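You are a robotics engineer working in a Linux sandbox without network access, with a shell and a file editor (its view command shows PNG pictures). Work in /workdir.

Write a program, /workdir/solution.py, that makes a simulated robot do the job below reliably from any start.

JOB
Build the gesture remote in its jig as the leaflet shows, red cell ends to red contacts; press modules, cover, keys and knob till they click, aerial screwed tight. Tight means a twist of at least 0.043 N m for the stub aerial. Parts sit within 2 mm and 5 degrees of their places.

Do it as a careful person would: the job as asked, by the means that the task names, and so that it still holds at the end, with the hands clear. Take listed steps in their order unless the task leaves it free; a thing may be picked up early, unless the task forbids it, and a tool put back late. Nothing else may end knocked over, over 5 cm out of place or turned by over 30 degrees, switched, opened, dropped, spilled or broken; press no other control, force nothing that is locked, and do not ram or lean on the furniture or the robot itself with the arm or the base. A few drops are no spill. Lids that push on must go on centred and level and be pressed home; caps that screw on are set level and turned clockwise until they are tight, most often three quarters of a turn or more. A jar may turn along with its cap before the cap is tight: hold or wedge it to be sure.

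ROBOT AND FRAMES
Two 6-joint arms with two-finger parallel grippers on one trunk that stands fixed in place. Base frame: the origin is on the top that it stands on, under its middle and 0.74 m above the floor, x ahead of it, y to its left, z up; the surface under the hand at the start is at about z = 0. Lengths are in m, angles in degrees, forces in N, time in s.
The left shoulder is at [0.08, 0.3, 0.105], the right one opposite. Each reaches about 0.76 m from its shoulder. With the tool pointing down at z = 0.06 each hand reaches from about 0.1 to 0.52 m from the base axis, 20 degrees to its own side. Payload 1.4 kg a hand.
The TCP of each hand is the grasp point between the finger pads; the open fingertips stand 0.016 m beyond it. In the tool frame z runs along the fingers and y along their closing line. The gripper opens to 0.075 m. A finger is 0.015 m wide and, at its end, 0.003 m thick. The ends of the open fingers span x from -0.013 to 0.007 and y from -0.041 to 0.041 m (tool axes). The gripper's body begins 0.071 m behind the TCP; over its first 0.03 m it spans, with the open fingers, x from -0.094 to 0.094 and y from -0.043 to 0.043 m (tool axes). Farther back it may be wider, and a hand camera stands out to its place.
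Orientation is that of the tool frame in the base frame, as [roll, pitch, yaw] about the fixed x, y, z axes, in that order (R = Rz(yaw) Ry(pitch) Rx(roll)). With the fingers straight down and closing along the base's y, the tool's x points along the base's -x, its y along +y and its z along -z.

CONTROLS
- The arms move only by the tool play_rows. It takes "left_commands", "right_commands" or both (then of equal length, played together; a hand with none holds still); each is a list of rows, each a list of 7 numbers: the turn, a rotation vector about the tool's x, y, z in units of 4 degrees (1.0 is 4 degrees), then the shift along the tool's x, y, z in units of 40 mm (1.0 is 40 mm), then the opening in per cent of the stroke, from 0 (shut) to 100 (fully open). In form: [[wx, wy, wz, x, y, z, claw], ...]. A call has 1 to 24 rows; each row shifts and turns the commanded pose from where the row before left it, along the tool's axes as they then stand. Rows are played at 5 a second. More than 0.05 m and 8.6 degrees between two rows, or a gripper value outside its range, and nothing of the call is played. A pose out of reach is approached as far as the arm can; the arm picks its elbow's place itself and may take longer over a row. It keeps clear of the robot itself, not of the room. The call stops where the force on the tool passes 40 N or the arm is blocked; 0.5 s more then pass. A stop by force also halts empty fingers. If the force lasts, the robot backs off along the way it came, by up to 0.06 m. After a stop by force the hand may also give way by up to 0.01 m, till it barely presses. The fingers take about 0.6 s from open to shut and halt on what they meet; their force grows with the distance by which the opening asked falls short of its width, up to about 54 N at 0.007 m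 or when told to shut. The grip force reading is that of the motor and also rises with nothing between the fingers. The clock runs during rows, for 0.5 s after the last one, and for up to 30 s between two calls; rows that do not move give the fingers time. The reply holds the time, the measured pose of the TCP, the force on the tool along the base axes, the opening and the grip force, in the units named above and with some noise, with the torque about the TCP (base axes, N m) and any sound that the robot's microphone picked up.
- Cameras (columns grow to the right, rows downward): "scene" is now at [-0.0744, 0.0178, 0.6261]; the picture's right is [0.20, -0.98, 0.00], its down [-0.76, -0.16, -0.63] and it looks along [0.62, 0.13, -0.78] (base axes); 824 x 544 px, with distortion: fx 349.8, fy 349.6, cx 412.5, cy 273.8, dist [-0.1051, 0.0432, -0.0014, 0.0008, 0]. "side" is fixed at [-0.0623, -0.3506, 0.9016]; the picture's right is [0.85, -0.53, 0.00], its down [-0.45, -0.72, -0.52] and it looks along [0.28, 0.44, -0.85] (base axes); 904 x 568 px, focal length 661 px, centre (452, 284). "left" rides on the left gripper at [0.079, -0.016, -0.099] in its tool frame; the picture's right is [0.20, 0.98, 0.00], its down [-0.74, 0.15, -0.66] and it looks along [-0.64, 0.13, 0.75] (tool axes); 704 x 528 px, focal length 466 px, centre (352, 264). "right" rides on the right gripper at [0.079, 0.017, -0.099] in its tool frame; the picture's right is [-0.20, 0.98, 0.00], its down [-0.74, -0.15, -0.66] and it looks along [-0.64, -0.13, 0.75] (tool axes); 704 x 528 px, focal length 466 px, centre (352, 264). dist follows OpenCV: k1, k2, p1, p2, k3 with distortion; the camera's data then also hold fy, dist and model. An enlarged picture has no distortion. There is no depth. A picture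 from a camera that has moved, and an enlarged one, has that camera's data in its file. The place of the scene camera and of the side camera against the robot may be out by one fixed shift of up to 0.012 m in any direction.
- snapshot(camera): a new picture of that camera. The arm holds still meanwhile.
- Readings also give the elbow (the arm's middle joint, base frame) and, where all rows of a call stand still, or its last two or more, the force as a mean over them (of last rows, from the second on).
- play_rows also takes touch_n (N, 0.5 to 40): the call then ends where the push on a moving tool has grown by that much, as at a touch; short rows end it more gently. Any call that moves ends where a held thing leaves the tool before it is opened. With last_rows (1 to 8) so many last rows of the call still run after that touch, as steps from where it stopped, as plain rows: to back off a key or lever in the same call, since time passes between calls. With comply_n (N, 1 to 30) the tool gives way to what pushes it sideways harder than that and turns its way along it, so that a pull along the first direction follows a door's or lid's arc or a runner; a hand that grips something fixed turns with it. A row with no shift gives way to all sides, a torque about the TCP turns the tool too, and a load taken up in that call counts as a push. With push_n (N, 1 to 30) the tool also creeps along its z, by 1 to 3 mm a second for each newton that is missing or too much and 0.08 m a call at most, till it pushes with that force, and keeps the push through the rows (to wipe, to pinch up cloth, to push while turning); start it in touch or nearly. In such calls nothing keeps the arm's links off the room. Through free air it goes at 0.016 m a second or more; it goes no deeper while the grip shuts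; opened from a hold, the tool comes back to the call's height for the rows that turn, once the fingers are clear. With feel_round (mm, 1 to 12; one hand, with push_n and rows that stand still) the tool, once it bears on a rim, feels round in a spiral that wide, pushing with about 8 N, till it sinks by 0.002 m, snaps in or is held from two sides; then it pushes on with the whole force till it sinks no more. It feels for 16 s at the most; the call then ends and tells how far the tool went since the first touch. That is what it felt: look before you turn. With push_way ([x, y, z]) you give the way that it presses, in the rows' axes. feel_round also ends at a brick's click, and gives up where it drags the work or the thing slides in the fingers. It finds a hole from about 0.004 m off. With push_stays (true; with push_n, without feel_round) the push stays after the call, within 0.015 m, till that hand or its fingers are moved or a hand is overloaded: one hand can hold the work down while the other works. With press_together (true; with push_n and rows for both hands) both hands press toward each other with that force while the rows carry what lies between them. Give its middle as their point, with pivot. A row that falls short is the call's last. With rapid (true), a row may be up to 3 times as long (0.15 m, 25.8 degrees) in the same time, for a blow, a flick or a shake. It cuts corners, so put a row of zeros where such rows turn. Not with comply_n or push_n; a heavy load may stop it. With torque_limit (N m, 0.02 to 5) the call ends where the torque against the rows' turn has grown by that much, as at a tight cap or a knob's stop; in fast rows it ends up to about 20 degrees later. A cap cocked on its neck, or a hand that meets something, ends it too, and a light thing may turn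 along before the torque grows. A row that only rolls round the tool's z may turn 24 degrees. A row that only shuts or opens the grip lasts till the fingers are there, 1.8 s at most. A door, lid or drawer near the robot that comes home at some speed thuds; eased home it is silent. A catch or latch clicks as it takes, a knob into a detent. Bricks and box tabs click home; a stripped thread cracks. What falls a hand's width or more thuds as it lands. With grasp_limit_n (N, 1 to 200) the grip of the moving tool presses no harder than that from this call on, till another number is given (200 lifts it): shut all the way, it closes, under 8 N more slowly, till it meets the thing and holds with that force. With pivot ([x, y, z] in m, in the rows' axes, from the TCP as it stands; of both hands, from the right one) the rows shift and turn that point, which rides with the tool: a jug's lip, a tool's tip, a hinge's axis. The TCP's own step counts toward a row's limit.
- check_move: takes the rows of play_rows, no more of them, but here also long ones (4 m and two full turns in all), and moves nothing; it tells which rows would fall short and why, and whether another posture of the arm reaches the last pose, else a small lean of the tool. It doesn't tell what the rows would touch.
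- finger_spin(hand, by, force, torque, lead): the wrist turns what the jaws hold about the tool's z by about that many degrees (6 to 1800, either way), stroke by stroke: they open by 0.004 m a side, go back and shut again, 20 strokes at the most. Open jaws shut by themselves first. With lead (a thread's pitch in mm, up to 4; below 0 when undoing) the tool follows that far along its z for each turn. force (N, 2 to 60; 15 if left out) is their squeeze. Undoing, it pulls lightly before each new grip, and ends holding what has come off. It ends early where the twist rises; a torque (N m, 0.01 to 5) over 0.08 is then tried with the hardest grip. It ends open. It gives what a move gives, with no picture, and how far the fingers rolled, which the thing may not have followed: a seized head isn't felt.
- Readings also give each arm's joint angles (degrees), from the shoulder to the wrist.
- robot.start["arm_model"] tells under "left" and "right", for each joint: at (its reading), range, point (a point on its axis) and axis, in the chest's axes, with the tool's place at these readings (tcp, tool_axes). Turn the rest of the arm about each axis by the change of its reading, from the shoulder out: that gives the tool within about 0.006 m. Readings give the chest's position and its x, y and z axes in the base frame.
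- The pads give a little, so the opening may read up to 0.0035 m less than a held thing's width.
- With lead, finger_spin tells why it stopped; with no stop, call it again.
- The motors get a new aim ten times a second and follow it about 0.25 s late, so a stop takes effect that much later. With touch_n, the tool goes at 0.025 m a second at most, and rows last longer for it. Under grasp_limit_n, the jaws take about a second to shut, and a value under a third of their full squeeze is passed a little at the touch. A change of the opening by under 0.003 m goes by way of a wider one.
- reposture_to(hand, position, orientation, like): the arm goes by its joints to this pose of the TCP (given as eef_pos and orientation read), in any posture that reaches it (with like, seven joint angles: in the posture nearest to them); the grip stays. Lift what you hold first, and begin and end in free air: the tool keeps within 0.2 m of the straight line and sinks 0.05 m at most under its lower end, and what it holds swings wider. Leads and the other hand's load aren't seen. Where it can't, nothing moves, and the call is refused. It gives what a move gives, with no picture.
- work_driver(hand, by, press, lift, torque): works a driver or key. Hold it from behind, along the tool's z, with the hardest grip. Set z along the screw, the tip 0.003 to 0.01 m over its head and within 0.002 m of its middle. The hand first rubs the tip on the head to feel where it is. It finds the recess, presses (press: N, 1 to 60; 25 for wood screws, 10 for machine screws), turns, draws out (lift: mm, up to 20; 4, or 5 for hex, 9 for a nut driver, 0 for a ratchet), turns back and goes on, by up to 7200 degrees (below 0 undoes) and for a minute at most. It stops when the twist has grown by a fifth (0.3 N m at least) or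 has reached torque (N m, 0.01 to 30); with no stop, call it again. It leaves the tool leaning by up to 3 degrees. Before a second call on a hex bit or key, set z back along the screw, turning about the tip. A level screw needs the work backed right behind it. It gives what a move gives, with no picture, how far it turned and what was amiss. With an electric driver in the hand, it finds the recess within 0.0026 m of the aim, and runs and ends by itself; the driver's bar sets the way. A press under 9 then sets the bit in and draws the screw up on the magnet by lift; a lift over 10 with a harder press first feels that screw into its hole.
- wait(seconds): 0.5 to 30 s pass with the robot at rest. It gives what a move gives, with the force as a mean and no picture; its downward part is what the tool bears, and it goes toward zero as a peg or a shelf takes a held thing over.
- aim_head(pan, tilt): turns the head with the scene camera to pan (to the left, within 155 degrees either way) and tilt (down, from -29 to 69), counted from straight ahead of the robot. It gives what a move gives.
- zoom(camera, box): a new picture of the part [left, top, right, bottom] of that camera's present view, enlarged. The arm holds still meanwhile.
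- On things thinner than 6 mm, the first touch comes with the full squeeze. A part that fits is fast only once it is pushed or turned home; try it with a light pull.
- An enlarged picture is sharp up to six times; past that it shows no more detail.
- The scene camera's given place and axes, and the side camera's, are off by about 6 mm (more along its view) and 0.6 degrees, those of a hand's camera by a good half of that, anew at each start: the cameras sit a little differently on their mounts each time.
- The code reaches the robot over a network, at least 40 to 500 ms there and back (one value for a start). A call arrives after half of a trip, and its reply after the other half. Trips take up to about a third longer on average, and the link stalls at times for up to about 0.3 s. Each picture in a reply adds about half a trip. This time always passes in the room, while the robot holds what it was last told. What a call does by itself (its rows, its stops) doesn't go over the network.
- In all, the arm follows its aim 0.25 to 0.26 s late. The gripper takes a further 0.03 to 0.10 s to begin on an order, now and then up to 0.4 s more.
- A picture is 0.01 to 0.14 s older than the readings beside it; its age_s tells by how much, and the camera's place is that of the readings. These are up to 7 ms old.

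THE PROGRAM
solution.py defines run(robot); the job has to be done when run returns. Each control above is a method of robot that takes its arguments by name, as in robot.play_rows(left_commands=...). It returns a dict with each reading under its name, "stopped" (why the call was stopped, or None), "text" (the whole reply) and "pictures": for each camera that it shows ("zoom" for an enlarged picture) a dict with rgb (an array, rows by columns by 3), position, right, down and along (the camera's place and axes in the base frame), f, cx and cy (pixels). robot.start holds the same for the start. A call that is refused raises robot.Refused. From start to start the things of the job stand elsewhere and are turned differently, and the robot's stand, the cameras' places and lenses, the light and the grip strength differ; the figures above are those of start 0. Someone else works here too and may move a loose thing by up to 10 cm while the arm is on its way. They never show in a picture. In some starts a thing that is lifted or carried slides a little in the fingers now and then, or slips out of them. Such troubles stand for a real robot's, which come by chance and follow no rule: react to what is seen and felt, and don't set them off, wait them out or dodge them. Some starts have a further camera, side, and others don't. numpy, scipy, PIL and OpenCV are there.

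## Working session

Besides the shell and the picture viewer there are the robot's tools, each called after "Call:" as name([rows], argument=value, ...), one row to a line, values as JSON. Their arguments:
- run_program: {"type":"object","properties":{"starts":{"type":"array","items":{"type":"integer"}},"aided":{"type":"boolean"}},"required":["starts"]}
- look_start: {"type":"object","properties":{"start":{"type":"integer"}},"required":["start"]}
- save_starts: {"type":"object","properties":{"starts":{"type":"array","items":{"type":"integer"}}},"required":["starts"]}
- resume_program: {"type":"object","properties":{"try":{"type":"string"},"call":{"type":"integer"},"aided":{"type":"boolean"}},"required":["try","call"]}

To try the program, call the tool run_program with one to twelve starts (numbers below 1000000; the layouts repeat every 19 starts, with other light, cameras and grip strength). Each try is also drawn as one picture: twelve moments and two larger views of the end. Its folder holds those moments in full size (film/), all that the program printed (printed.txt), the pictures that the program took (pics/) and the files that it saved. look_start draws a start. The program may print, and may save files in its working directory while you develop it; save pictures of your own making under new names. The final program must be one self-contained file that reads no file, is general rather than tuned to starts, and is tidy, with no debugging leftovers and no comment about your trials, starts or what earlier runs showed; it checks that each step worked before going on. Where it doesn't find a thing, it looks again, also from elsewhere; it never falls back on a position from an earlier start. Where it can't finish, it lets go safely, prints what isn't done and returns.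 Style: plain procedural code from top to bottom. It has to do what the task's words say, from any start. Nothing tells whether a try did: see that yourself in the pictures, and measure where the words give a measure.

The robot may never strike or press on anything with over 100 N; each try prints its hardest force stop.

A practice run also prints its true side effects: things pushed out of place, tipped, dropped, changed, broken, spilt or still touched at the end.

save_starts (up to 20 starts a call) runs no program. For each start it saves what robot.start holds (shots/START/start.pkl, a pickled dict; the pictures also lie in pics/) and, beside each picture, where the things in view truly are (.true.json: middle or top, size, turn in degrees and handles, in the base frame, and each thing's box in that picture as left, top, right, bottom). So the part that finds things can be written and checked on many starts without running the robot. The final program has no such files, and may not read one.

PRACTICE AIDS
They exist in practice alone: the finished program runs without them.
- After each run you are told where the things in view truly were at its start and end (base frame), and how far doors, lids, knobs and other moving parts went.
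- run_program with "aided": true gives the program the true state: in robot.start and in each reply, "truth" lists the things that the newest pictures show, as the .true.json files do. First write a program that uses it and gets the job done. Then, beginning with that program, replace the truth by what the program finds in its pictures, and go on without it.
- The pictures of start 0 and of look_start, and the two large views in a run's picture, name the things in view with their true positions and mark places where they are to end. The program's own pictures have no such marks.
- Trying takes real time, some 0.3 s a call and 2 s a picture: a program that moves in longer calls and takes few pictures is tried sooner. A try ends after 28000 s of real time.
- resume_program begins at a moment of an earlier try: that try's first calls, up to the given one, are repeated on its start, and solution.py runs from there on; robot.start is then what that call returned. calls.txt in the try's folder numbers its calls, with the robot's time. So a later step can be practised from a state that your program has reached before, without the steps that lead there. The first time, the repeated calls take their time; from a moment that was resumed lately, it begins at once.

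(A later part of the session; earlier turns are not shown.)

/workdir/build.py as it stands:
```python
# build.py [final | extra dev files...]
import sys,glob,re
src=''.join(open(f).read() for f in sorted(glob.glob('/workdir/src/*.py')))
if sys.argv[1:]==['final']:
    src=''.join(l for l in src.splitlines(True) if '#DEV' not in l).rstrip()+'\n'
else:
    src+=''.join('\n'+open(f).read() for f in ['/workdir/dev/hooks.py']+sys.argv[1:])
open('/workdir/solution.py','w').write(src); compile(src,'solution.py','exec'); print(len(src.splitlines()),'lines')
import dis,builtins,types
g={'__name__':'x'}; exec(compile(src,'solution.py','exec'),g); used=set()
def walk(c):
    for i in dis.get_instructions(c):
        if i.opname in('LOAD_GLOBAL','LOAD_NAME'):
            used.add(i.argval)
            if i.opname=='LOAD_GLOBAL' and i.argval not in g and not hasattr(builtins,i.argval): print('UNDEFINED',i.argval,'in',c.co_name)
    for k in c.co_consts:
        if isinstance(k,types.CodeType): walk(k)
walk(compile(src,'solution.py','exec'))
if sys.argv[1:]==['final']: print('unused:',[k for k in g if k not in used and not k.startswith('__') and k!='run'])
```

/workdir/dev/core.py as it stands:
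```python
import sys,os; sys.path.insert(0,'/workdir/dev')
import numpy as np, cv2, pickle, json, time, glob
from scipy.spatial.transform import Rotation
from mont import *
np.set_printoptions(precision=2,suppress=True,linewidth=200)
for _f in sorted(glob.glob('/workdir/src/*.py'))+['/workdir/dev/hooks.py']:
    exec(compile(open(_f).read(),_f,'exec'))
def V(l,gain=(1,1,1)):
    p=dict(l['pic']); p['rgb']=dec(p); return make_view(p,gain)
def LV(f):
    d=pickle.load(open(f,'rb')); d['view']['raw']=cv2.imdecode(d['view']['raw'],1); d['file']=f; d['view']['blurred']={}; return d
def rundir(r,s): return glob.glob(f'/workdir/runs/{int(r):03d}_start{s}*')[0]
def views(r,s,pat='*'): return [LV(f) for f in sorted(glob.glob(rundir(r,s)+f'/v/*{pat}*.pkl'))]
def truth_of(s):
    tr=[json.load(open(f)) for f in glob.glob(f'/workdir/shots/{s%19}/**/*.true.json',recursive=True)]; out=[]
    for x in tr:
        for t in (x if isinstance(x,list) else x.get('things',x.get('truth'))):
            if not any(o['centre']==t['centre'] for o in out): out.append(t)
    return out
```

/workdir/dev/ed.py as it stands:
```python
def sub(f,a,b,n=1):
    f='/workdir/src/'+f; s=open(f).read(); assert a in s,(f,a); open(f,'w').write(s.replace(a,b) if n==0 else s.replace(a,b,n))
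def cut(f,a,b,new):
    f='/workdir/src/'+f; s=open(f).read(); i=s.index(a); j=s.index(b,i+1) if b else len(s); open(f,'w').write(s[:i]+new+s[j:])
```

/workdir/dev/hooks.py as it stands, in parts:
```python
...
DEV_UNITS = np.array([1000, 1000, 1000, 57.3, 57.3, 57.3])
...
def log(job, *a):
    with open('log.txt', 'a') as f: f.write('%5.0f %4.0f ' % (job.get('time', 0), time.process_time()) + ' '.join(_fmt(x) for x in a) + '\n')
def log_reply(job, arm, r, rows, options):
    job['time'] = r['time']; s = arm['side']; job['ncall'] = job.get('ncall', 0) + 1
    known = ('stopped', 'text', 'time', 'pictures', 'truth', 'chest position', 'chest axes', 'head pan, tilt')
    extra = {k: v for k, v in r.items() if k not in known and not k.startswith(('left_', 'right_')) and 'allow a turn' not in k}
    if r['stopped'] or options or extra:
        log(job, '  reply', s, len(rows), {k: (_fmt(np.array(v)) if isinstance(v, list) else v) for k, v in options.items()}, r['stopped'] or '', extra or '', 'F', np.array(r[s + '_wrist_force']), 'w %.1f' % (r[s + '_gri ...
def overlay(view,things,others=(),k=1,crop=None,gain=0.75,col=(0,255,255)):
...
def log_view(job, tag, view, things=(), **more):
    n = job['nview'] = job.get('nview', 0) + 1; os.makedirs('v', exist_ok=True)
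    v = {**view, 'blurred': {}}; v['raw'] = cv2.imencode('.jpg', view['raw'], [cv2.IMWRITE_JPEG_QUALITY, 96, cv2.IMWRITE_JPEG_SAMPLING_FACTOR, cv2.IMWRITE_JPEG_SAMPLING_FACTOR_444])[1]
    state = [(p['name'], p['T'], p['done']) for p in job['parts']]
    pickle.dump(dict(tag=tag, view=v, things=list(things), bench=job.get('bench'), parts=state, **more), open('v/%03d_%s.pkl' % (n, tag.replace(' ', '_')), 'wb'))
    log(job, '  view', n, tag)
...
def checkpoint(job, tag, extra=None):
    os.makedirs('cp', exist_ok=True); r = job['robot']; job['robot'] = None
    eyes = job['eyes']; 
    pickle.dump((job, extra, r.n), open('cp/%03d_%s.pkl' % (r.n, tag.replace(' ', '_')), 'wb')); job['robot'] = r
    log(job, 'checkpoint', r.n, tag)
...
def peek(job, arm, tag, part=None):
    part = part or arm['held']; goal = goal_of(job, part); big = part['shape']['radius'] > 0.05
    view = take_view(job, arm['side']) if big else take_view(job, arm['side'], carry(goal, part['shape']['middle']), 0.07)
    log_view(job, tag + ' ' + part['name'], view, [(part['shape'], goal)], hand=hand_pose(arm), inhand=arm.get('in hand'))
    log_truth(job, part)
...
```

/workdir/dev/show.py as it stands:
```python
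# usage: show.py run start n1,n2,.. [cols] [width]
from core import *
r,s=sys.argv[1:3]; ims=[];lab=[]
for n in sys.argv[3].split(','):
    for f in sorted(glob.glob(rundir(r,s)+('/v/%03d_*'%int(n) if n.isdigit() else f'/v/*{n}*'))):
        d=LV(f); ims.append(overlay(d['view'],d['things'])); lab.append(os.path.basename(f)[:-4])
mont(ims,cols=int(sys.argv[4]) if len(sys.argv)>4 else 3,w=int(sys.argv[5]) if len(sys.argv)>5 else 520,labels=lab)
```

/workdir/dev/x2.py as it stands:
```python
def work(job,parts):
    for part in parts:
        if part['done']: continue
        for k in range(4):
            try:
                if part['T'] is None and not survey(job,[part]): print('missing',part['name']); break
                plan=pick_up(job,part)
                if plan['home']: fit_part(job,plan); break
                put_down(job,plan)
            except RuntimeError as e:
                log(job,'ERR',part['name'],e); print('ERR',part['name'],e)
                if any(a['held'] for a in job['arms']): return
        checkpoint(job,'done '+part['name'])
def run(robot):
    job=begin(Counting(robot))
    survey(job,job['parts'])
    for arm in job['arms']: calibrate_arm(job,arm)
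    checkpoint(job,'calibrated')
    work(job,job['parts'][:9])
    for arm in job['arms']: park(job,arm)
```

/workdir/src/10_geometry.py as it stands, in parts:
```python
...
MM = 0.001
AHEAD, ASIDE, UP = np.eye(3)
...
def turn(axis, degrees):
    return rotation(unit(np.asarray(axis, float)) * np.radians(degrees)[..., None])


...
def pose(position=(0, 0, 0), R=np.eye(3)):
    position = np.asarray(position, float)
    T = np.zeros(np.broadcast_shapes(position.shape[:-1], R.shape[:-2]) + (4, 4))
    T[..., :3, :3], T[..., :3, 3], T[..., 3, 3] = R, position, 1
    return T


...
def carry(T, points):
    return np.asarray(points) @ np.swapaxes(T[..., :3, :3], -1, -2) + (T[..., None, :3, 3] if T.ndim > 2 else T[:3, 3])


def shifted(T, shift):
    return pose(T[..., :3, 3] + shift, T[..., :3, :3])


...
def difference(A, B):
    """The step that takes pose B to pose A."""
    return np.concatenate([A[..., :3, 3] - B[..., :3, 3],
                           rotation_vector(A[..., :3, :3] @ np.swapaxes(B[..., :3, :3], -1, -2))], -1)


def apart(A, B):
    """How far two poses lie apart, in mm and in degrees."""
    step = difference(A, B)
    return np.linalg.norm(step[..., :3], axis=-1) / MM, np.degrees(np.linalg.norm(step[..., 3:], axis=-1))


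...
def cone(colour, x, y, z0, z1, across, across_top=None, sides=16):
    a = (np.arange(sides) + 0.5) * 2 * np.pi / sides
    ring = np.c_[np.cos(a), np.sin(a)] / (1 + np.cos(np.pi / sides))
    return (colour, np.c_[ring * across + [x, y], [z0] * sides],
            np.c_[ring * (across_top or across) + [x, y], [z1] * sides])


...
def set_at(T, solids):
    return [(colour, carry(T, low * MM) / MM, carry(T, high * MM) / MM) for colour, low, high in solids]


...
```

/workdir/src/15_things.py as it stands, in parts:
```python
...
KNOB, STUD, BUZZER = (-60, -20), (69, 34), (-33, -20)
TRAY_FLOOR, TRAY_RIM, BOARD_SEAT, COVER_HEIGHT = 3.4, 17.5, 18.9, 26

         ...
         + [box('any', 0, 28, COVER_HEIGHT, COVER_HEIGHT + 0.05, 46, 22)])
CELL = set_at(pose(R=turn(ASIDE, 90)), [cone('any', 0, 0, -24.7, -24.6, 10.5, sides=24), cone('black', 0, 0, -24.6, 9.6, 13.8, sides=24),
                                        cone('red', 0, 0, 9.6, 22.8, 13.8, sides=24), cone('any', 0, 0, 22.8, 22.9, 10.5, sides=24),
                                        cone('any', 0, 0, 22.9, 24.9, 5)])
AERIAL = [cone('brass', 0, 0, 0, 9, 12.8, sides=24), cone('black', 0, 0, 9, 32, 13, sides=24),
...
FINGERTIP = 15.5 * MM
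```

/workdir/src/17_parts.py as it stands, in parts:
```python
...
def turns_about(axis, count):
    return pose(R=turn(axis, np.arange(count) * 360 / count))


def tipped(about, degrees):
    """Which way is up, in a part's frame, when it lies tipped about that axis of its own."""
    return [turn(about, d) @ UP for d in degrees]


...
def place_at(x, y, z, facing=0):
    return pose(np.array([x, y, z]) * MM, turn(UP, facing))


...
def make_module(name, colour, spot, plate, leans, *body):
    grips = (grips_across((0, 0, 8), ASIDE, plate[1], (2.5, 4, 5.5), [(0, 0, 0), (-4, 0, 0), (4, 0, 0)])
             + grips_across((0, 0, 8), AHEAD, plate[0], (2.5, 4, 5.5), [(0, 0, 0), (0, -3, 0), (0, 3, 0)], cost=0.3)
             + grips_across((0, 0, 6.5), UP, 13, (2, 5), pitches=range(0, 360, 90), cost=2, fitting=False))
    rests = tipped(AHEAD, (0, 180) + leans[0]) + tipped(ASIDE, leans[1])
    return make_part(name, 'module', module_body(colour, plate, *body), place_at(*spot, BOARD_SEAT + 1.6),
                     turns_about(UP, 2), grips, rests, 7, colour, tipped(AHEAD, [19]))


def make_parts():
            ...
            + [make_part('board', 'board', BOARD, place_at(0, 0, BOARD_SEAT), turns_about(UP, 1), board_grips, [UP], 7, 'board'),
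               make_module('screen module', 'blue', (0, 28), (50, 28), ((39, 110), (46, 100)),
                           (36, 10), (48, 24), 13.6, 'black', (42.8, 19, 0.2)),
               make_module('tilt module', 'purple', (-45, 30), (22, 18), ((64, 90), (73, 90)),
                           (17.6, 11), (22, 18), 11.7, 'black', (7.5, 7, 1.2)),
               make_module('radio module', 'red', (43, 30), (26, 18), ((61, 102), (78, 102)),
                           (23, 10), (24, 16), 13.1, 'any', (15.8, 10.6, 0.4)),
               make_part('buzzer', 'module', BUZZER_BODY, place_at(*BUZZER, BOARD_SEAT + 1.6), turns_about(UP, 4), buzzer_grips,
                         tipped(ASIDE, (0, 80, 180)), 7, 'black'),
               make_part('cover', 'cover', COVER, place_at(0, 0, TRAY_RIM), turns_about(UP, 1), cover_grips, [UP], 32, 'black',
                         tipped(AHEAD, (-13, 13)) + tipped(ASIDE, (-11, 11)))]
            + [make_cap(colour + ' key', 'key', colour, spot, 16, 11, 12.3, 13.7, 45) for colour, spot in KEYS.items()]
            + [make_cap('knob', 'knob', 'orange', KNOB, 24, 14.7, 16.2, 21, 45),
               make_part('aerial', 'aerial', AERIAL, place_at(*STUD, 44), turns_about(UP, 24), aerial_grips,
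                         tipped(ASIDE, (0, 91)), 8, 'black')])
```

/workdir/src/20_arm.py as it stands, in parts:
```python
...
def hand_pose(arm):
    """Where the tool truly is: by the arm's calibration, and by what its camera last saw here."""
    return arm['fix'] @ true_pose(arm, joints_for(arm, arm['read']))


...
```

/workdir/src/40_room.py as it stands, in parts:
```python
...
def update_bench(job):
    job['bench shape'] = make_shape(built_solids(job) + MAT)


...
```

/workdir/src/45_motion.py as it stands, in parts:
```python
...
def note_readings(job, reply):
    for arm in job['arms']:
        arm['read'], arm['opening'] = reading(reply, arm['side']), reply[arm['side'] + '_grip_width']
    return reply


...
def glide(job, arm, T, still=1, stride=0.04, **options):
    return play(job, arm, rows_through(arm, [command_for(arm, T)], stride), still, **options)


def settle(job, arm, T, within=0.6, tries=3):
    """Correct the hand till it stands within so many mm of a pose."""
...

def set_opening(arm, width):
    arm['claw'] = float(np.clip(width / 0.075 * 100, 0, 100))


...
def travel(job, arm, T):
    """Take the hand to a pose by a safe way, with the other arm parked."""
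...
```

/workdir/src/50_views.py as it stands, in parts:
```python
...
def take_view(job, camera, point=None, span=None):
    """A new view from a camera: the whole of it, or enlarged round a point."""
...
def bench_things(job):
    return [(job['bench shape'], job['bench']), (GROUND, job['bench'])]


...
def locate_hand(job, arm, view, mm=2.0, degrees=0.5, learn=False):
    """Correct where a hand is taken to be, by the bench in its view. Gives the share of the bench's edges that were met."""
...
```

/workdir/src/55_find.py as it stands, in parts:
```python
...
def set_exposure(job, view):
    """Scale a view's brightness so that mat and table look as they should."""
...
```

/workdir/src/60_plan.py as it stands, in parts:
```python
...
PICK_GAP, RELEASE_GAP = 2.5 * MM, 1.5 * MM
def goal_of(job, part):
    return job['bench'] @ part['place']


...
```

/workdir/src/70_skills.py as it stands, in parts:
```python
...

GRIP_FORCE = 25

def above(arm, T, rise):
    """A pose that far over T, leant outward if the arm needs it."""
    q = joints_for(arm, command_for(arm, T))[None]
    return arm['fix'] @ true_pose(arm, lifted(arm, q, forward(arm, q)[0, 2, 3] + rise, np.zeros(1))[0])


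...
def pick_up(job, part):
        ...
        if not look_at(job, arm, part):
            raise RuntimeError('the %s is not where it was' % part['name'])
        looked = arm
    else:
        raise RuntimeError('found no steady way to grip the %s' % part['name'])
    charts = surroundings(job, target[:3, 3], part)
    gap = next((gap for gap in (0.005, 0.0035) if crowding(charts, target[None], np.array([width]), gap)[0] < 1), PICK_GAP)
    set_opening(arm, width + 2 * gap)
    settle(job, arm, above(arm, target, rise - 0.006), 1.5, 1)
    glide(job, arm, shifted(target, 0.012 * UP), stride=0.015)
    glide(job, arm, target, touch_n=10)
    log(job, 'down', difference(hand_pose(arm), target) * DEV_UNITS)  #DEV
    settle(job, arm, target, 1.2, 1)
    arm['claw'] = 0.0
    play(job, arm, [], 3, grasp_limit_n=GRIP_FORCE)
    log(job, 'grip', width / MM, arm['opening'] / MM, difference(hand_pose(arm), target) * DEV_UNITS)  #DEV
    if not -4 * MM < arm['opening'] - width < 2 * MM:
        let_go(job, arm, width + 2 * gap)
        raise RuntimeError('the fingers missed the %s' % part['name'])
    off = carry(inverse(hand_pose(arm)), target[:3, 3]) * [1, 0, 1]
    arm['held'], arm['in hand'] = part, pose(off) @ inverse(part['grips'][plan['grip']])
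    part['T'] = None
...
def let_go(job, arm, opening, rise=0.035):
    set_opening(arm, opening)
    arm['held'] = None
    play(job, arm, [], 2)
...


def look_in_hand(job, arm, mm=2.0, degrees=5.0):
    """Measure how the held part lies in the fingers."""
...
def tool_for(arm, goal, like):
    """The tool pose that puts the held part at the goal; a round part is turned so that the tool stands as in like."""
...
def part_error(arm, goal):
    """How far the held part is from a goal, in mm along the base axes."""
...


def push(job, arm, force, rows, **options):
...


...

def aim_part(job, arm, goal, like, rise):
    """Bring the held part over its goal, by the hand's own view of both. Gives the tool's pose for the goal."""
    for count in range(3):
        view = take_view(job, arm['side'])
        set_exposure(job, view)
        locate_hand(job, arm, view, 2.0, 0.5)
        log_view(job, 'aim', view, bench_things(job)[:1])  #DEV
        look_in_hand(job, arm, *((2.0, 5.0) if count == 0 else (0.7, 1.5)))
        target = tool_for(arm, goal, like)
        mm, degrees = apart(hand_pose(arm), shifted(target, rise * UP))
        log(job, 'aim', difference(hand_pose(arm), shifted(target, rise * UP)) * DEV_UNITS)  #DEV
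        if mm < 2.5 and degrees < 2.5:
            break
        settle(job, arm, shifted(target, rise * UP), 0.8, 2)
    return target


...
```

```bash
cd /workdir; df -h /workdir | tail -1; du -sh runs/007_start0 runs/007_start0/*; python - <<'E'
import sys; sys.path.insert(0,'dev')
from ed import *
sub('15_things.py',"""CELL = set_at(pose(R=turn(ASIDE, 90)), [cone('any', 0, 0, -24.7, -24.6, 10.5, sides=24), cone('black', 0, 0, -24.6, 9.6, 13.8, sides=24),
                                        cone('red', 0, 0, 9.6, 22.8, 13.8, sides=24), cone('any', 0, 0, 22.8, 22.9, 10.5, sides=24),
                                        cone('any', 0, 0, 22.9, 24.9, 5)])""","""CELL = set_at(pose(R=turn(ASIDE, 90)), [cone(colour, 0, 0, *sizes, sides=24) for colour, *sizes in [
    ('any', -24.9, -24.8, 10.6), ('black', -24.8, 9.7, 13.95), ('red', 9.7, 23, 13.95), ('any', 23, 23.1, 10.6), ('any', 23.1, 25.1, 5)]])""")
sub('17_parts.py',"place_at(0, 0, TRAY_RIM), turns_about(UP, 1), cover_grips, [UP], 32,","place_at(0, 0, COVER_SEAT), turns_about(UP, 1), cover_grips, [UP], 4,")
sub('15_things.py',"TRAY_FLOOR, TRAY_RIM, BOARD_SEAT, COVER_HEIGHT = 3.4, 17.5, 18.9, 26","TRAY_FLOOR, TRAY_RIM, BOARD_SEAT, COVER_SEAT, COVER_HEIGHT = 3.4, 17.5, 18.9, 13.6, 26")
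sub('17_parts.py',"turns_about(UP, 2), grips, rests, 7,","turns_about(UP, 2), grips, rests, 6,")
sub('17_parts.py',"tipped(ASIDE, (0, 80, 180)), 7, 'black')","tipped(ASIDE, (0, 80, 180)), 6, 'black')")
sub('17_parts.py',"13.7, 45)","13.7, 40)"); sub('17_parts.py',"21, 45)","21, 40)"); sub('17_parts.py',"place_at(*STUD, 44)","place_at(*STUD, 40)")
sub('45_motion.py','def set_opening(','''def sink(job, arm, T, rises, square_within=0.5):
    """Come down on a pose by way of these heights in mm, mending at each what the joints' friction left of the last step.

    The wrist has the most play, so it is left alone while it is nearly square.
    """
    tip = FINGERTIP * UP if arm['held'] is None else arm['in hand'][:3, 3]
    for rise in rises:
        aim, now = shifted(T, rise * MM * UP), hand_pose(arm)
        if aim[2, 3] < now[2, 3]:
            if apart(aim, now)[1] < square_within:
                aim = shifted(now, carry(aim, tip) - carry(now, tip))
            glide(job, arm, aim, stride=0.012)
            log(job, '   sink', rise, (carry(hand_pose(arm), tip) - carry(T, tip)) / MM, (difference(hand_pose(arm), T) * DEV_UNITS)[3:])  #DEV


def set_opening(''')
sub('70_skills.py',"""    settle(job, arm, above(arm, target, rise - 0.006), 1.5, 1)
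    glide(job, arm, shifted(target, 0.012 * UP), stride=0.015)
    glide(job, arm, target, touch_n=10)
    log(job, 'down', difference(hand_pose(arm), target) * DEV_UNITS)  #DEV
    settle(job, arm, target, 1.2, 1)
""","""    settle(job, arm, above(arm, target, rise), 2.0, 1)
    sink(job, arm, target, (rise / MM - 8, 14, 9, 4, 0), 0.8)
""")
sub('70_skills.py',"GRIP_FORCE = 25","GRIP_FORCE = 40")
cut('70_skills.py','def aim_part(',None,'''def aim_part(job, arm, goal, like, mm):
    """The tool's pose that puts the held part at its goal, by the hand's own view of both."""
    view = take_view(job, arm['side'])
    set_exposure(job, view)
    locate_hand(job, arm, view, 2.0, 0.5)
    log_view(job, 'aim', view, bench_things(job)[:1])  #DEV
    look_in_hand(job, arm, mm, 2.5 * mm)
    return tool_for(arm, goal, like)


def fit_part(job, plan):
    """Set the held part in its place and press it home."""
    arm = plan['arm']
    part = arm['held']
    goal, like = goal_of(job, part), plan['to'] @ part['grips'][plan['grip']]
    entry, square = part['entry'] / MM, 0.2 if part['shape']['radius'] > 0.05 else 0.5
    clear = 38 if part['kind'] == 'cover' else entry + 12
    travel(job, arm, above(arm, like, (clear + 5) * MM))
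    target = aim_part(job, arm, goal, like, 2.0)
    checkpoint(job, 'over ' + part['name'], plan)  #DEV
    settle(job, arm, above(arm, target, (clear + 3) * MM), 1.5, 2)
    sink(job, arm, target, (clear, clear - 3, 24, 17, entry + 6), square)
    target = aim_part(job, arm, goal, like, 0.8)
    sink(job, arm, target, entry + np.array([4, 2.5, 1]), square)
    log(job, 'over', part['name'], part_error(arm, goal))  #DEV
    glide(job, arm, shifted(hand_pose(arm), -(entry + 1.5) * MM * UP), 3, 0.003)
    log(job, 'lowered', part_error(arm, goal))  #DEV
    peek(job, arm, 'lowered')  #DEV
    if part['kind'] == 'aerial':
        push(job, arm, 4, 8)
        peek(job, arm, 'pushed')  #DEV
        checkpoint(job, 'set ' + part['name'], plan)  #DEV
        reply = note_readings(job, job['robot'].finger_spin(hand=arm['side'], by=1080, force=15, torque=0.06, lead=0.8))
        log(job, reply['text'][:600])  #DEV
    else:
        for force in (4, 7) if part['kind'] in ('cell', 'board') else (5, 8, 11, 15, 20):
            reply = push(job, arm, force, 8)
            log(job, 'pushed', force, part_error(arm, goal), reply.get('heard'))  #DEV
            if reply.get('heard'):
                break
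    peek(job, arm, 'pushed')  #DEV
    let_go(job, arm, part['widths'][plan['grip']] + 2 * RELEASE_GAP, 0.025 + 0.05 * (part['kind'] == 'aerial'))
    peek(job, arm, 'released', part)  #DEV
    part['done'] = True
    update_bench(job)


''')
E
sed -i "s/job\['parts'\]\[:9\]/job['parts']/" dev/x2.py
python - <<'E'
s=open('/workdir/dev/hooks.py').read()
s=s.replace("if r['stopped'] or options or extra:","if r['stopped'] or extra:").replace("k not in known and","k not in known and not k.startswith('stopped') and").replace("r['stopped'] or ''","(r['stopped'] or '')[:110]").replace("for k, v in options.items()}","for k, v in options.items() if k != 'push_way'}")
open('/workdir/dev/hooks.py','w').write(s)
E
python build.py dev/x2.py
```

```text
/dev/vda        252G  2.7G   79G   4% /
239M	runs/007_start0
1953 lines
```

Call:
run_program(starts=[0,8,18], aided=true)

```text
start 0: the program ran to its end; ended at 1181 s after 767 calls; force stops 0; side effects: none; picture: runs/011_start0/film.png
truly, at the start (base frame, m): red-tipped cell middle [0.148, 0.19, 0.007], turned 166.0 degrees; red-tipped cell middle [0.273, 0.256, 0.025], turned 97.0 degrees; red-tipped cell middle [0.213, 0.564, 0.007], turned -173.0 degrees; main board middle [0.44, 0.375, 0.043], turned -90.0 degrees; tilt module middle [0.229, -0.246, 0.006], turned -22.0 degrees; screen module middle [0.483, 0.044, 0.025], turned 98.0 degrees; radio module middle [0.19, -0.113, 0.007], turned 111.0 degrees; buzzer middle [0.348, 0.417, 0.025], turned 110.0 degrees; remote cover middle [0.403, -0.147, 0.036], turned 0.0 degrees; blue key cap middle [0.161, -0.164, 0.006], turned -3.0 degrees; purple key cap middle [0.213, 0.234, 0.024], turned -155.0 degrees; yellow key cap middle [0.211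, -0.159, 0.024], turned 48.0 degrees; green key cap middle [0.145, 0.004, 0.006], turned -137.0 degrees; red key cap middle [0.262, 0.047, 0.024], turned -23.0 degrees; white key cap middle [0.156, 0.121, 0.006], turned 164.0 degrees; speed knob middle [0.171, 0.235, 0.008], turned 62.0 degrees
truly, at the end (base frame, m): red-tipped cell middle [0.378, 0.16, 0.028], turned -90.0 degrees; red-tipped cell middle [0.323, 0.159, 0.028], turned -90.0 degrees; main board middle [0.351, 0.159, 0.052], turned -90.0 degrees; tilt module middle [0.381, 0.204, 0.045], turned 89.0 degrees; screen module middle [0.379, 0.159, 0.046], turned 90.0 degrees; radio module middle [0.381, 0.116, 0.045], turned -90.0 degrees; buzzer middle [0.331, 0.192, 0.046], turned 89.0 degrees; remote cover middle [0.351, 0.16, 0.049], turned -90.0 degrees; blue key cap middle [0.347, 0.167, 0.064], turned 90.0 degrees; purple key cap middle [0.347, 0.137, 0.064], turned -171.0 degrees; yellow key cap middle [0.347, 0.107, 0.064], turned -72.0 degrees; green key cap middle [0.318, 0.167, 0.064], turned 48.0 degrees; red key cap middle [0.318, 0.137, 0.064], turned -173.0 degrees; white key cap middle [0.318, 0.107, 0.064], turned -15.0 degrees; speed knob middle [0.331, 0.219, 0.066], turned -57.0 degrees; stub aerial middle [0.385, 0.09, 0.101], turned -116.0 degrees
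ERR cell the cell is not where it was
ERR white key the white key is not where it was

start 8: the program ran to its end; ended at 1163 s after 685 calls; force stops 0; side effects: none; picture: runs/011_start8/film.png
truly, at the start (base frame, m): red-tipped cell middle [0.241, 0.341, 0.025], turned 178.0 degrees; red-tipped cell middle [0.161, -0.096, 0.007], turned 165.0 degrees; red-tipped cell middle [0.376, -0.134, 0.025], turned -70.0 degrees; main board middle [0.44, 0.225, 0.043], turned -90.0 degrees; tilt module middle [0.505, 0.08, 0.024], turned -69.0 degrees; screen module middle [0.438, -0.036, 0.025], turned 97.0 degrees; radio module middle [0.204, -0.368, 0.007], turned 111.0 degrees; buzzer middle [0.358, 0.329, 0.025], turned 82.0 degrees; remote cover middle [0.402, -0.342, 0.034], turned 131.0 degrees; blue key cap middle [0.242, -0.034, 0.024], turned 19.0 degrees; purple key cap middle [0.224, -0.173, 0.024], turned -25.0 degrees; yellow key cap middle [0.487, -0.218, 0.024], turned 105.0 degrees; green key cap middle [0.285, -0.343, 0.006], turned 148.0 degrees; red key cap middle [0.485, -0.142, 0.024], turned 123.0 degrees; white key cap middle [0.176, -0.06, 0.006], turned -168.0 degrees; speed knob middle [0.369, 0.294, 0.026], turned -81.0 degrees
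truly, at the end (base frame, m): red-tipped cell middle [0.351, 0.01, 0.028], turned 90.0 degrees; red-tipped cell middle [0.322, 0.01, 0.028], turned -90.0 degrees; red-tipped cell middle [0.379, 0.01, 0.028], turned -90.0 degrees; main board middle [0.351, 0.01, 0.052], turned -90.0 degrees; screen module middle [0.379, 0.01, 0.046], turned 90.0 degrees; radio module middle [0.381, -0.034, 0.045], turned -90.0 degrees; buzzer middle [0.331, 0.043, 0.046], turned -90.0 degrees; remote cover middle [0.351, 0.01, 0.049], turned -90.0 degrees; blue key cap middle [0.242, -0.034, 0.024], turned 19.0 degrees; purple key cap middle [0.347, -0.012, 0.064], turned -104.0 degrees; yellow key cap middle [0.347, -0.042, 0.064], turned -41.0 degrees; green key cap middle [0.33, 0.021, 0.063], turned 38.0 degrees; red key cap middle [0.318, -0.012, 0.064], turned 143.0 degrees; white key cap middle [0.318, -0.042, 0.064], turned 177.0 degrees; speed knob middle [0.331, 0.07, 0.066], turned 146.0 degrees; stub aerial middle [0.385, -0.059, 0.101], turned 52.0 degrees
ERR blue key no way to grip the blue key
ERR blue key no way to grip the blue key
ERR blue key no way to grip the blue key
ERR blue key no way to grip the blue key

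start 18: the program ran to its end; ended at 1296 s after 718 calls; force stops 2, the hardest at 48 N; side effects: none; picture: runs/011_start18/film.png
truly, at the start (base frame, m): red-tipped cell middle [0.166, 0.062, 0.007], turned -166.0 degrees; red-tipped cell middle [0.484, 0.065, 0.025], turned -91.0 degrees; red-tipped cell middle [0.225, 0.36, 0.025], turned -74.0 degrees; main board middle [0.44, 0.275, 0.043], turned -90.0 degrees; tilt module middle [0.231, 0.123, 0.024], turned -28.0 degrees; screen module middle [0.173, -0.124, 0.007], turned 154.0 degrees; radio module middle [0.245, -0.251, 0.025], turned 117.0 degrees; buzzer middle [0.458, -0.016, 0.025], turned -48.0 degrees; remote cover middle [0.426, -0.212, 0.036], turned -120.0 degrees; blue key cap middle [0.285, -0.046, 0.024], turned -180.0 degrees; purple key cap middle [0.302, -0.338, 0.006], turned 151.0 degrees; yellow key cap middle [0.367, -0.064, 0.024], turned -12.0 degrees; green key cap middle [0.191, -0.17, 0.008], turned -111.0 degrees; red key cap middle [0.268, -0.33, 0.006], turned -167.0 degrees; white key cap middle [0.161, 0.101, 0.006], turned 150.0 degrees; speed knob middle [0.325, 0.376, 0.026], turned -90.0 degrees
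truly, at the end (base frame, m): red-tipped cell middle [0.346, 0.06, 0.036], turned 80.0 degrees; red-tipped cell middle [0.314, 0.052, 0.025], turned -89.0 degrees; red-tipped cell middle [0.405, 0.061, 0.037], turned -90.0 degrees; main board middle [0.261, 0.039, 0.038], turned -90.0 degrees; tilt module middle [0.294, 0.085, 0.04], turned -92.0 degrees; screen module middle [0.294, 0.039, 0.041], turned 91.0 degrees; radio module middle [0.391, 0.021, 0.035], turned -111.0 degrees; buzzer middle [0.34, 0.097, 0.031], turned -178.0 degrees; remote cover middle [0.413, 0.129, 0.048], turned -46.0 degrees; blue key cap middle [0.289, -0.046, 0.024], turned -180.0 degrees; purple key cap middle [0.359, 0.053, 0.033], turned 177.0 degrees; yellow key cap middle [0.337, 0.011, 0.028], turned 105.0 degrees; green key cap middle [0.241, -0.003, 0.03], turned 26.0 degrees; red key cap middle [0.321, 0.04, 0.04], turned 110.0 degrees; white key cap middle [0.173, 0.095, 0.006], turned 142.0 degrees; speed knob middle [0.336, 0.117, 0.045], turned 75.0 degrees
ERR radio module the fingers missed the radio module
ERR blue key no way to grip the blue key
ERR blue key no way to grip the blue key
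ERR blue key no way to grip the blue key
ERR blue key no way to grip the blue key
ERR green key the green key is not where it was
ERR green key the green key is not where it was
ERR green key the green key is not where it was
```

```bash
cd /workdir; W=700 ./lg 11 0 900 ' over |lowered|push|ERR|finger|spin|time' | grep -v 'checkpoint\|fingers' | awk '{$1="";$2=""; print}' | cut -c1-600 | tr '\n' ';' | sed 's/;  over/\n over/g' | sed 's/ None//g; s/  / /g'; echo; ./lg 11 0 900 'truth' | tail -12
```

```text
 over cell [-0.1 -0.1 12.9]; lowered [-0.1 0.1 1.9]; pushed 4 [-0.1 0.2 2.3]; pushed 7 [-0.0 0.3 2.0]
 over cell [0.4 -0.2 13.1]; lowered [0.6 -0.2 -0.1]; pushed 4 [0.6 0.2 -0.2]; pushed 7 [0.6 0.3 -0.5]; ERR cell the cell is not where it was
 over cell [-0.3 0.5 13.0]; lowered [-0.2 0.7 3.5]; pushed 4 [-0.1 0.6 4.0]; pushed 7 [-0.1 0.8 3.7]
 over board [0.6 -0.2 8.0]; lowered [-0.4 -0.5 3.2]; pushed 4 [0.1 -0.3 4.0]; pushed 7 [-0.2 -0.7 3.9]
 over screen module [0.4 -0.5 7.1]; lowered [0.2 -0.0 1.3]; pushed 5 [0.1 -0.4 1.2]; reply left 8 {'push_n': 8} {'heard': 'snap'} F [-0.7 -0.3 10.1] w 27.0; pushed 8 [0.3 -0.5 -1.0] snap
 over tilt module [-1.0 -1.1 7.6]; lowered [-1.2 -1.6 3.0]; pushed 5 [-1.1 -1.8 3.0]; reply left 8 {'push_n': 8} {'heard': 'snap'} F [0.0 -0.1 9.0] w 17.5; pushed 8 [-1.2 -1.7 0.1] snap
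 over radio module [0.4 0.1 7.1]; lowered [0.1 0.2 2.2]; pushed 5 [-0.3 -0.5 0.8]; reply left 8 {'push_n': 8} {'heard': 'snap'} F [-4.3 1.3 6.4] w 17.0; pushed 8 [0.1 0.5 -0.7] snap
 over buzzer [-0.5 0.1 6.2]; lowered [0.1 -0.2 -0.1]; pushed 5 [0.2 0.2 0.0]; pushed 8 [0.1 -0.2 -0.3]; pushed 11 [0.4 1.3 -0.3]; pushed 15 [0.3 1.3 -0.7]; pushed 20 [0.5 1.6 -1.0]
 over cover [-0.4 -0.1 4.6]; lowered [0.1 0.4 1.0]; pushed 5 [0.0 0.5 1.1]; pushed 8 [0.1 0.7 0.9]; pushed 11 [-0.1 0.6 0.5]; pushed 15 [-0.4 0.9 -0.4]; pushed 20 [0.2 1.8 -1.9]
 over blue key [0.0 0.0 9.3]; lowered [-0.7 -0.5 0.7]; pushed 5 [-0.6 -0.4 0.4]; pushed 8 [-0.7 -0.1 0.0]; reply left 8 {'push_n': 11} {'heard': 'snap'} F [-1.6 1.5 10.0] w 15.0; pushed 11 [-0.9 -0.6 -1.1] snap
 over purple key [-0.5 -0.2 8.2]; lowered [-0.7 0.2 0.5]; pushed 5 [-0.9 0.2 0.4]; pushed 8 [-0.9 0.5 -0.0]; pushed 11 [-1.1 0.1 0.1]; pushed 15 [-1.4 -0.3 -0.2]; pushed 20 [-1.8 -0.4 -1.0]
 over yellow key [-0.5 -0.2 9.3]; lowered [-0.5 0.1 0.9]; pushed 5 [-0.4 0.1 1.0]; pushed 8 [-0.5 0.1 0.7]; reply left 8 {'push_n': 11} {'heard': 'snap'} F [2.9 -3.1 11.7] w 14.7; pushed 11 [-0.5 0.4 -0.7] snap
 over green key [0.4 0.1 9.2]; lowered [-0.6 -0.4 1.0]; pushed 5 [-0.9 -1.6 0.7]; reply left 8 {'push_n': 8} {'heard': 'snap'} F [1.4 0.9 10.7] w 15.0; pushed 8 [-1.3 -1.7 -0.4] snap
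 over red key [0.2 0.2 8.9]; lowered [1.1 -0.8 0.6]; reply left 8 {'push_n': 5} {'heard': 'snap'} F [1.6 -2.4 6.5] w 15.0; pushed 5 [1.0 -0.6 -1.4] snap; ERR white key the white key is not where it was
 over white key [0.7 0.4 8.5]; lowered [0.6 0.1 1.3]; pushed 5 [1.1 0.9 0.4]; reply left 8 {'push_n': 8} {'heard': 'snap'} F [0.0 -1.3 13.3] w 15.0; pushed 8 [0.9 1.5 -0.4] snap
 over knob [-0.1 -0.4 9.5]; lowered [0.2 0.7 1.0]; pushed 5 [0.2 1.0 1.1]; pushed 8 [0.4 1.3 0.7]; pushed 11 [0.2 1.2 0.2]; pushed 15 [0.1 1.6 0.3]; pushed 20 [0.1 1.9 -0.2]
 over aerial [-0.3 0.2 8.0]; lowered [-0.7 -0.1 0.8]; time: 1160.7;
  890   61    truth green key [13.5 -11.0 0.9] yaw 48.00 tilt 1 z [41.0 54.0]
  895   61    truth green key [13.5 -12.0 -0.1] yaw 48.00 tilt 1 z [40.0 52.0]
  899   61    truth green key [14.5 -12.0 -0.1] yaw 48.00 tilt 0 z [40.0 52.0]
  938   62    truth red key [14.3 -12.0 1.9] yaw -173.00 tilt 2 z [41.0 54.0]
  940   62    truth red key [14.3 -12.0 -0.1] yaw -173.00 tilt 1 z [40.0 53.0]
  945   63    truth red key [14.3 -12.0 -0.1] yaw -173.00 tilt 0 z [40.0 52.0]
 1005   66    truth white key [14.2 -11.0 0.9] yaw -15.00 tilt 4 z [41.0 54.0]
 1010   66    truth white key [14.2 -11.0 -0.1] yaw -15.00 tilt 4 z [39.0 53.0]
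 1014   66    truth white key [14.2 -12.0 -0.1] yaw -15.00 tilt 0 z [40.0 52.0]
 1052   68    truth knob [13.7 -12.1 -0.1] yaw -57.00 tilt 1 z [40.0 57.0]
 1064   68    truth knob [13.7 -11.1 -0.1] yaw -57.00 tilt 0 z [40.0 57.0]
 1068   68    truth knob [14.7 -11.1 -0.1] yaw -58.00 tilt 0 z [40.0 57.0]
```

View /workdir/runs/011_start0/film.png

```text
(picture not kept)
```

```bash
cd /workdir; for s in 0 8; do grep -c heard runs/011_start$s/log.txt; grep heard runs/011_start$s/log.txt | grep -v push_n | cut -c1-100; grep -A22 ' time: ' runs/011_start$s/log.txt | cut -c1-260 | grep -v 'right_\|view' ; done; ./lg 11 18 2000 | grep -v sink | head -70 | cut -c1-170
```

```text
12
  598   52   reply left 6 {}  {'heard': 'snap'} F [0.4 -0.1 7.6] w 14.7
  758   56   reply left 2 {}  {'heard': 'snap'} F [-1.1 1.0 4.8] w 19.2
  789   57   reply left 7 {}  {'heard': 'snap'} F [1.5 -0.1 7.2] w 15.0
 1052   68   reply left 7 {}  {'heard': 'snap'} F [-1.3 -1.4 5.7] w 22.5
 1104   69 time: 1160.7
left_eef_pos: [0.3838, 0.0869, 0.0925]
left_orientation: [175.7, 0.9, 27.8]
left_wrist_force: [0.5, -0.9, -1.5]
left_torque: [0.02, -0.01, 0.07]
left_grip_width: 0.0125
left_gripper_force: 10.7
left_joint angles: [38.2, 18.1, 0.0, 90.9, 67.4, 87.4, -113.9]
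left_elbow: [0.1399, 0.237, 0.3559]
 1165   69 checkpoint 763 done aerial
10
  597   45   reply left 6 {}  {'heard': 'snap'} F [-0.2 0.1 2.6] w 15.6
  678   46   reply right 2 {}  {'heard': 'snap'} F [0.8 -1.4 12.9] w 39.4
 1004   58   reply left 7 {}  {'heard': 'snap'} F [1.0 -0.7 4.3] w 22.8
 1113   62 time: 1149.1
left_eef_pos: [0.2544, 0.5714, 0.1965]
left_orientation: [-178.2, 13.6, -127.4]
left_wrist_force: [-0.5, -0.1, 1.1]
left_mean force: [0.03, 0.05, 0.0]
left_torque: [0.0, 0.05, 0.04]
left_grip_width: 0.0247
left_gripper_force: 0.2
left_joint angles: [-55.2, 13.3, 0.0, 72.4, 80.8, 87.6, -2.6]
left_elbow: [0.1061, 0.366, 0.362]
 1154   62 checkpoint 682 done aerial
    0    1 bench 0.69 [361.0 67.9 22.1] -89.96
   16    2 bench 0.71 [364.6 68.5 19.1] -89.96
   16    4 found cover [442.3 -203.2 34.2] 0.10 0.85 0.89
   16    4 found blue key [300.5 -37.3 24.1] 0.07 0.80 0.99
   16    5 found purple key [317.6 -328.7 6.1] 0.11 0.81 0.91
   16    5 found yellow key [382.2 -55.2 24.1] 0.11 0.72 0.62
   16    5 found buzzer [473.2 -7.2 25.2] 0.14 0.88 0.87
   16    6 found board [456.2 284.0 41.0] 0.11 0.57 0.79
   16    6 found knob [340.2 384.1 26.2] 0.24 0.78 0.88
   16    7 found screen module [189.0 -115.3 6.7] 0.47 0.73 0.81
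   16    8 found green key [206.3 -161.3 7.7] 89.83 0.45 0.65
   16   10 found tilt module [246.9 131.6 23.3] 2.61 0.52 0.88
   16   11 found radio module [261.0 -242.0 24.1] 1.61 0.52 0.68
   16   12 found red key [283.7 -320.7 6.1] 0.15 0.78 0.88
   16   12 found cell [241.0 368.6 24.4] 9.90 0.67 0.85
   16   13 found cell [181.5 70.4 7.0] 0.05 0.59 0.50
   16   14 found white key [176.6 109.4 6.1] 0.20 0.63 0.68
   16   14 found cell [498.2 73.4 26.2] 20.74 0.75 0.54
   16   14 found aerial [290.2 363.0 58.6] 0.03 0.89 0.86
   49   15 fingers left 0.47 [1.2 0.3 -0.6 -0.1 -0.1 0.2]
   49   15 locate left 0.72 [17.7 0.6 -0.9 1.1 -3.5 -4.6]
   58   16 fingers left 0.50 [1.5 0.1 -0.5 -0.3 -0.4 -0.4]
   58   17 locate left 0.56 [3.8 0.8 0.6 0.3 2.6 0.9]
   64   17 fingers left 0.44 [1.0 0.2 -0.4 -0.2 -0.1 -0.1]
   64   18 locate left 0.57 [-2.8 -0.6 1.9 -0.1 -1.9 -0.2]
   71   18 fingers left 0.53 [1.3 0.1 -0.8 -0.4 -0.3 -0.4]
   71   19 locate left 0.70 [1.2 -0.8 1.6 -0.2 -0.5 0.4]
   77   19 fingers left 0.55 [1.2 0.1 -1.0 -0.2 -0.2 -0.1]
   77   20 locate left 0.66 [-0.1 -2.2 -0.2 0.7 0.2 -0.4]
   77   20 errors [-0.3 -0.0 -0.1 -0.7 -1.0 1.3 0.7 0.2 -0.4 -0.5 0.0 -0.1 -1.0 -0.2 -0.1 -2.4 0.3 0.2 0.5 0.4]
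   98   20 fingers right 0.30 [-1.7 -0.6 -1.9 0.5 -0.1 -0.0]
   98   22 locate right 0.72 [10.1 4.3 3.2 -0.4 0.5 -1.8]
  104   22 fingers right 0.36 [0.2 0.3 -2.8 0.4 -0.3 -0.4]
  104   23 locate right 0.74 [3.8 -2.4 0.5 0.2 0.0 0.0]
  110   23 fingers right 0.33 [-1.3 -1.0 -2.5 0.6 -0.1 -0.5]
  110   24 locate right 0.69 [0.8 -1.4 -0.5 -0.0 0.2 0.0]
  116   24 fingers right 0.43 [0.9 0.1 -3.4 0.3 -0.3 -1.0]
  116   25 locate right 0.76 [0.5 -1.9 1.4 -0.5 -0.2 0.4]
  123   25 fingers right 0.27 [0.4 0.7 -3.2 0.2 -0.2 -1.1]
  123   26 locate right 0.74 [-2.6 2.9 -0.6 -0.2 0.4 0.2]
  123   26 errors [-0.1 -0.1 0.4 -0.3 -0.4 0.3 1.3 0.2 1.4 -1.6 -0.8 -0.0 2.1 1.5 -3.0 1.0 0.2 -0.2 -0.0 0.9]
  123   26 checkpoint 58 calibrated
  123   26 plan cell left 4.62 True tilt 14.89 382.60 171.83
  150   27 locate left 0.70 [-3.0 -1.5 1.3 0.9 0.7 0.2]
  150   27 look cell (0.58 0.53) [-1.2 0.2 2.0] 7.86 19.42
  150   27 plan cell left 3.86 True tilt 14.86 2.07 2.38
  160   27 grip 14.00 12.90 [1.6 -1.2 -0.0 -0.1 -0.1 0.1]
  168   28 locate left 0.72 [0.6 0.7 0.9 0.1 0.0 -0.1]
  168   28 in hand cell 0.56 [-2.2 0.1 1.1 -0.0 -0.5 0.1] w 12.90
  168   28 checkpoint 77 over cell
  176   28 locate left 0.70 [0.0 -0.1 -0.4 -0.0 0.1 0.1]
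  176   28 in hand cell 0.53 [-0.2 0.0 0.5 0.9 -0.2 0.1] w 12.90
  180   28 over cell [0.3 -0.5 14.8]
  182   28 lowered [0.8 0.1 0.9]
  182   28    truth cell [-14.4 -7.6 2.6] yaw -90.00 tilt 45 z [2.0 24.0]
  185   28 pushed 4 [0.1 -0.2 -1.5] None
  188   28 pushed 7 [0.2 0.2 -2.1] None
  188   28    truth cell [-14.4 -7.6 -0.4] yaw -90.00 tilt 45 z [0.0 21.0]
  192   28    truth cell [-12.4 -9.6 13.6] yaw -91.00 tilt 27 z [15.0 34.0]
  192   28 checkpoint 95 done cell
  192   28 plan cell left 0.80 True tilt 0.05 214.87 103.38
  202   28 locate left 0.79 [0.9 0.0 0.8 -0.1 -0.0 0.1]
  202   29 look cell (0.55 0.66) [-0.3 0.7 0.6] 0.63 0.35
  202   29 plan cell left 0.01 True tilt 0.63 1.15 0.82
  213   29 grip 14.00 13.20 [0.5 -0.2 -0.8 -0.2 -0.2 0.7]
  223   29 locate left 0.17 [-0.7 1.8 -1.6 0.2 -0.1 -0.1]
  223   29 in hand cell 0.51 [0.2 -0.2 -1.8 0.5 1.5 0.1] w 13.20
  223   29 checkpoint 111 over cell
  233   30 locate left 0.18 [0.3 0.5 -2.0 0.1 0.4 0.0]
  233   30 in hand cell 0.44 [-0.2 0.0 0.3 0.7 -0.2 -0.1] w 13.20
```

```bash
cd /workdir; ls runs/011_start18/v | sed -n 29,44p | tr '\n' ' '; python dev/show.py 11 18 30,31,33,34,35,36,37,38,39 3 520; tail -30 runs/011_start0/calls.txt | grep -n spin
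```

```text
029_look_cell.pkl 030_aim.pkl 031_hand_cell.pkl 032_aim.pkl 033_hand_cell.pkl 034_lowered_cell.pkl 035_pushed_cell.pkl 036_released_cell.pkl 037_look_cell.pkl 038_aim.pkl 039_hand_cell.pkl 040_aim.pkl 041_hand_cell.pkl 042_lowered_cell.pkl 043_pushed_cell.pkl 044_released_cell.pkl 21:758 1160.7 s finger_spin
```

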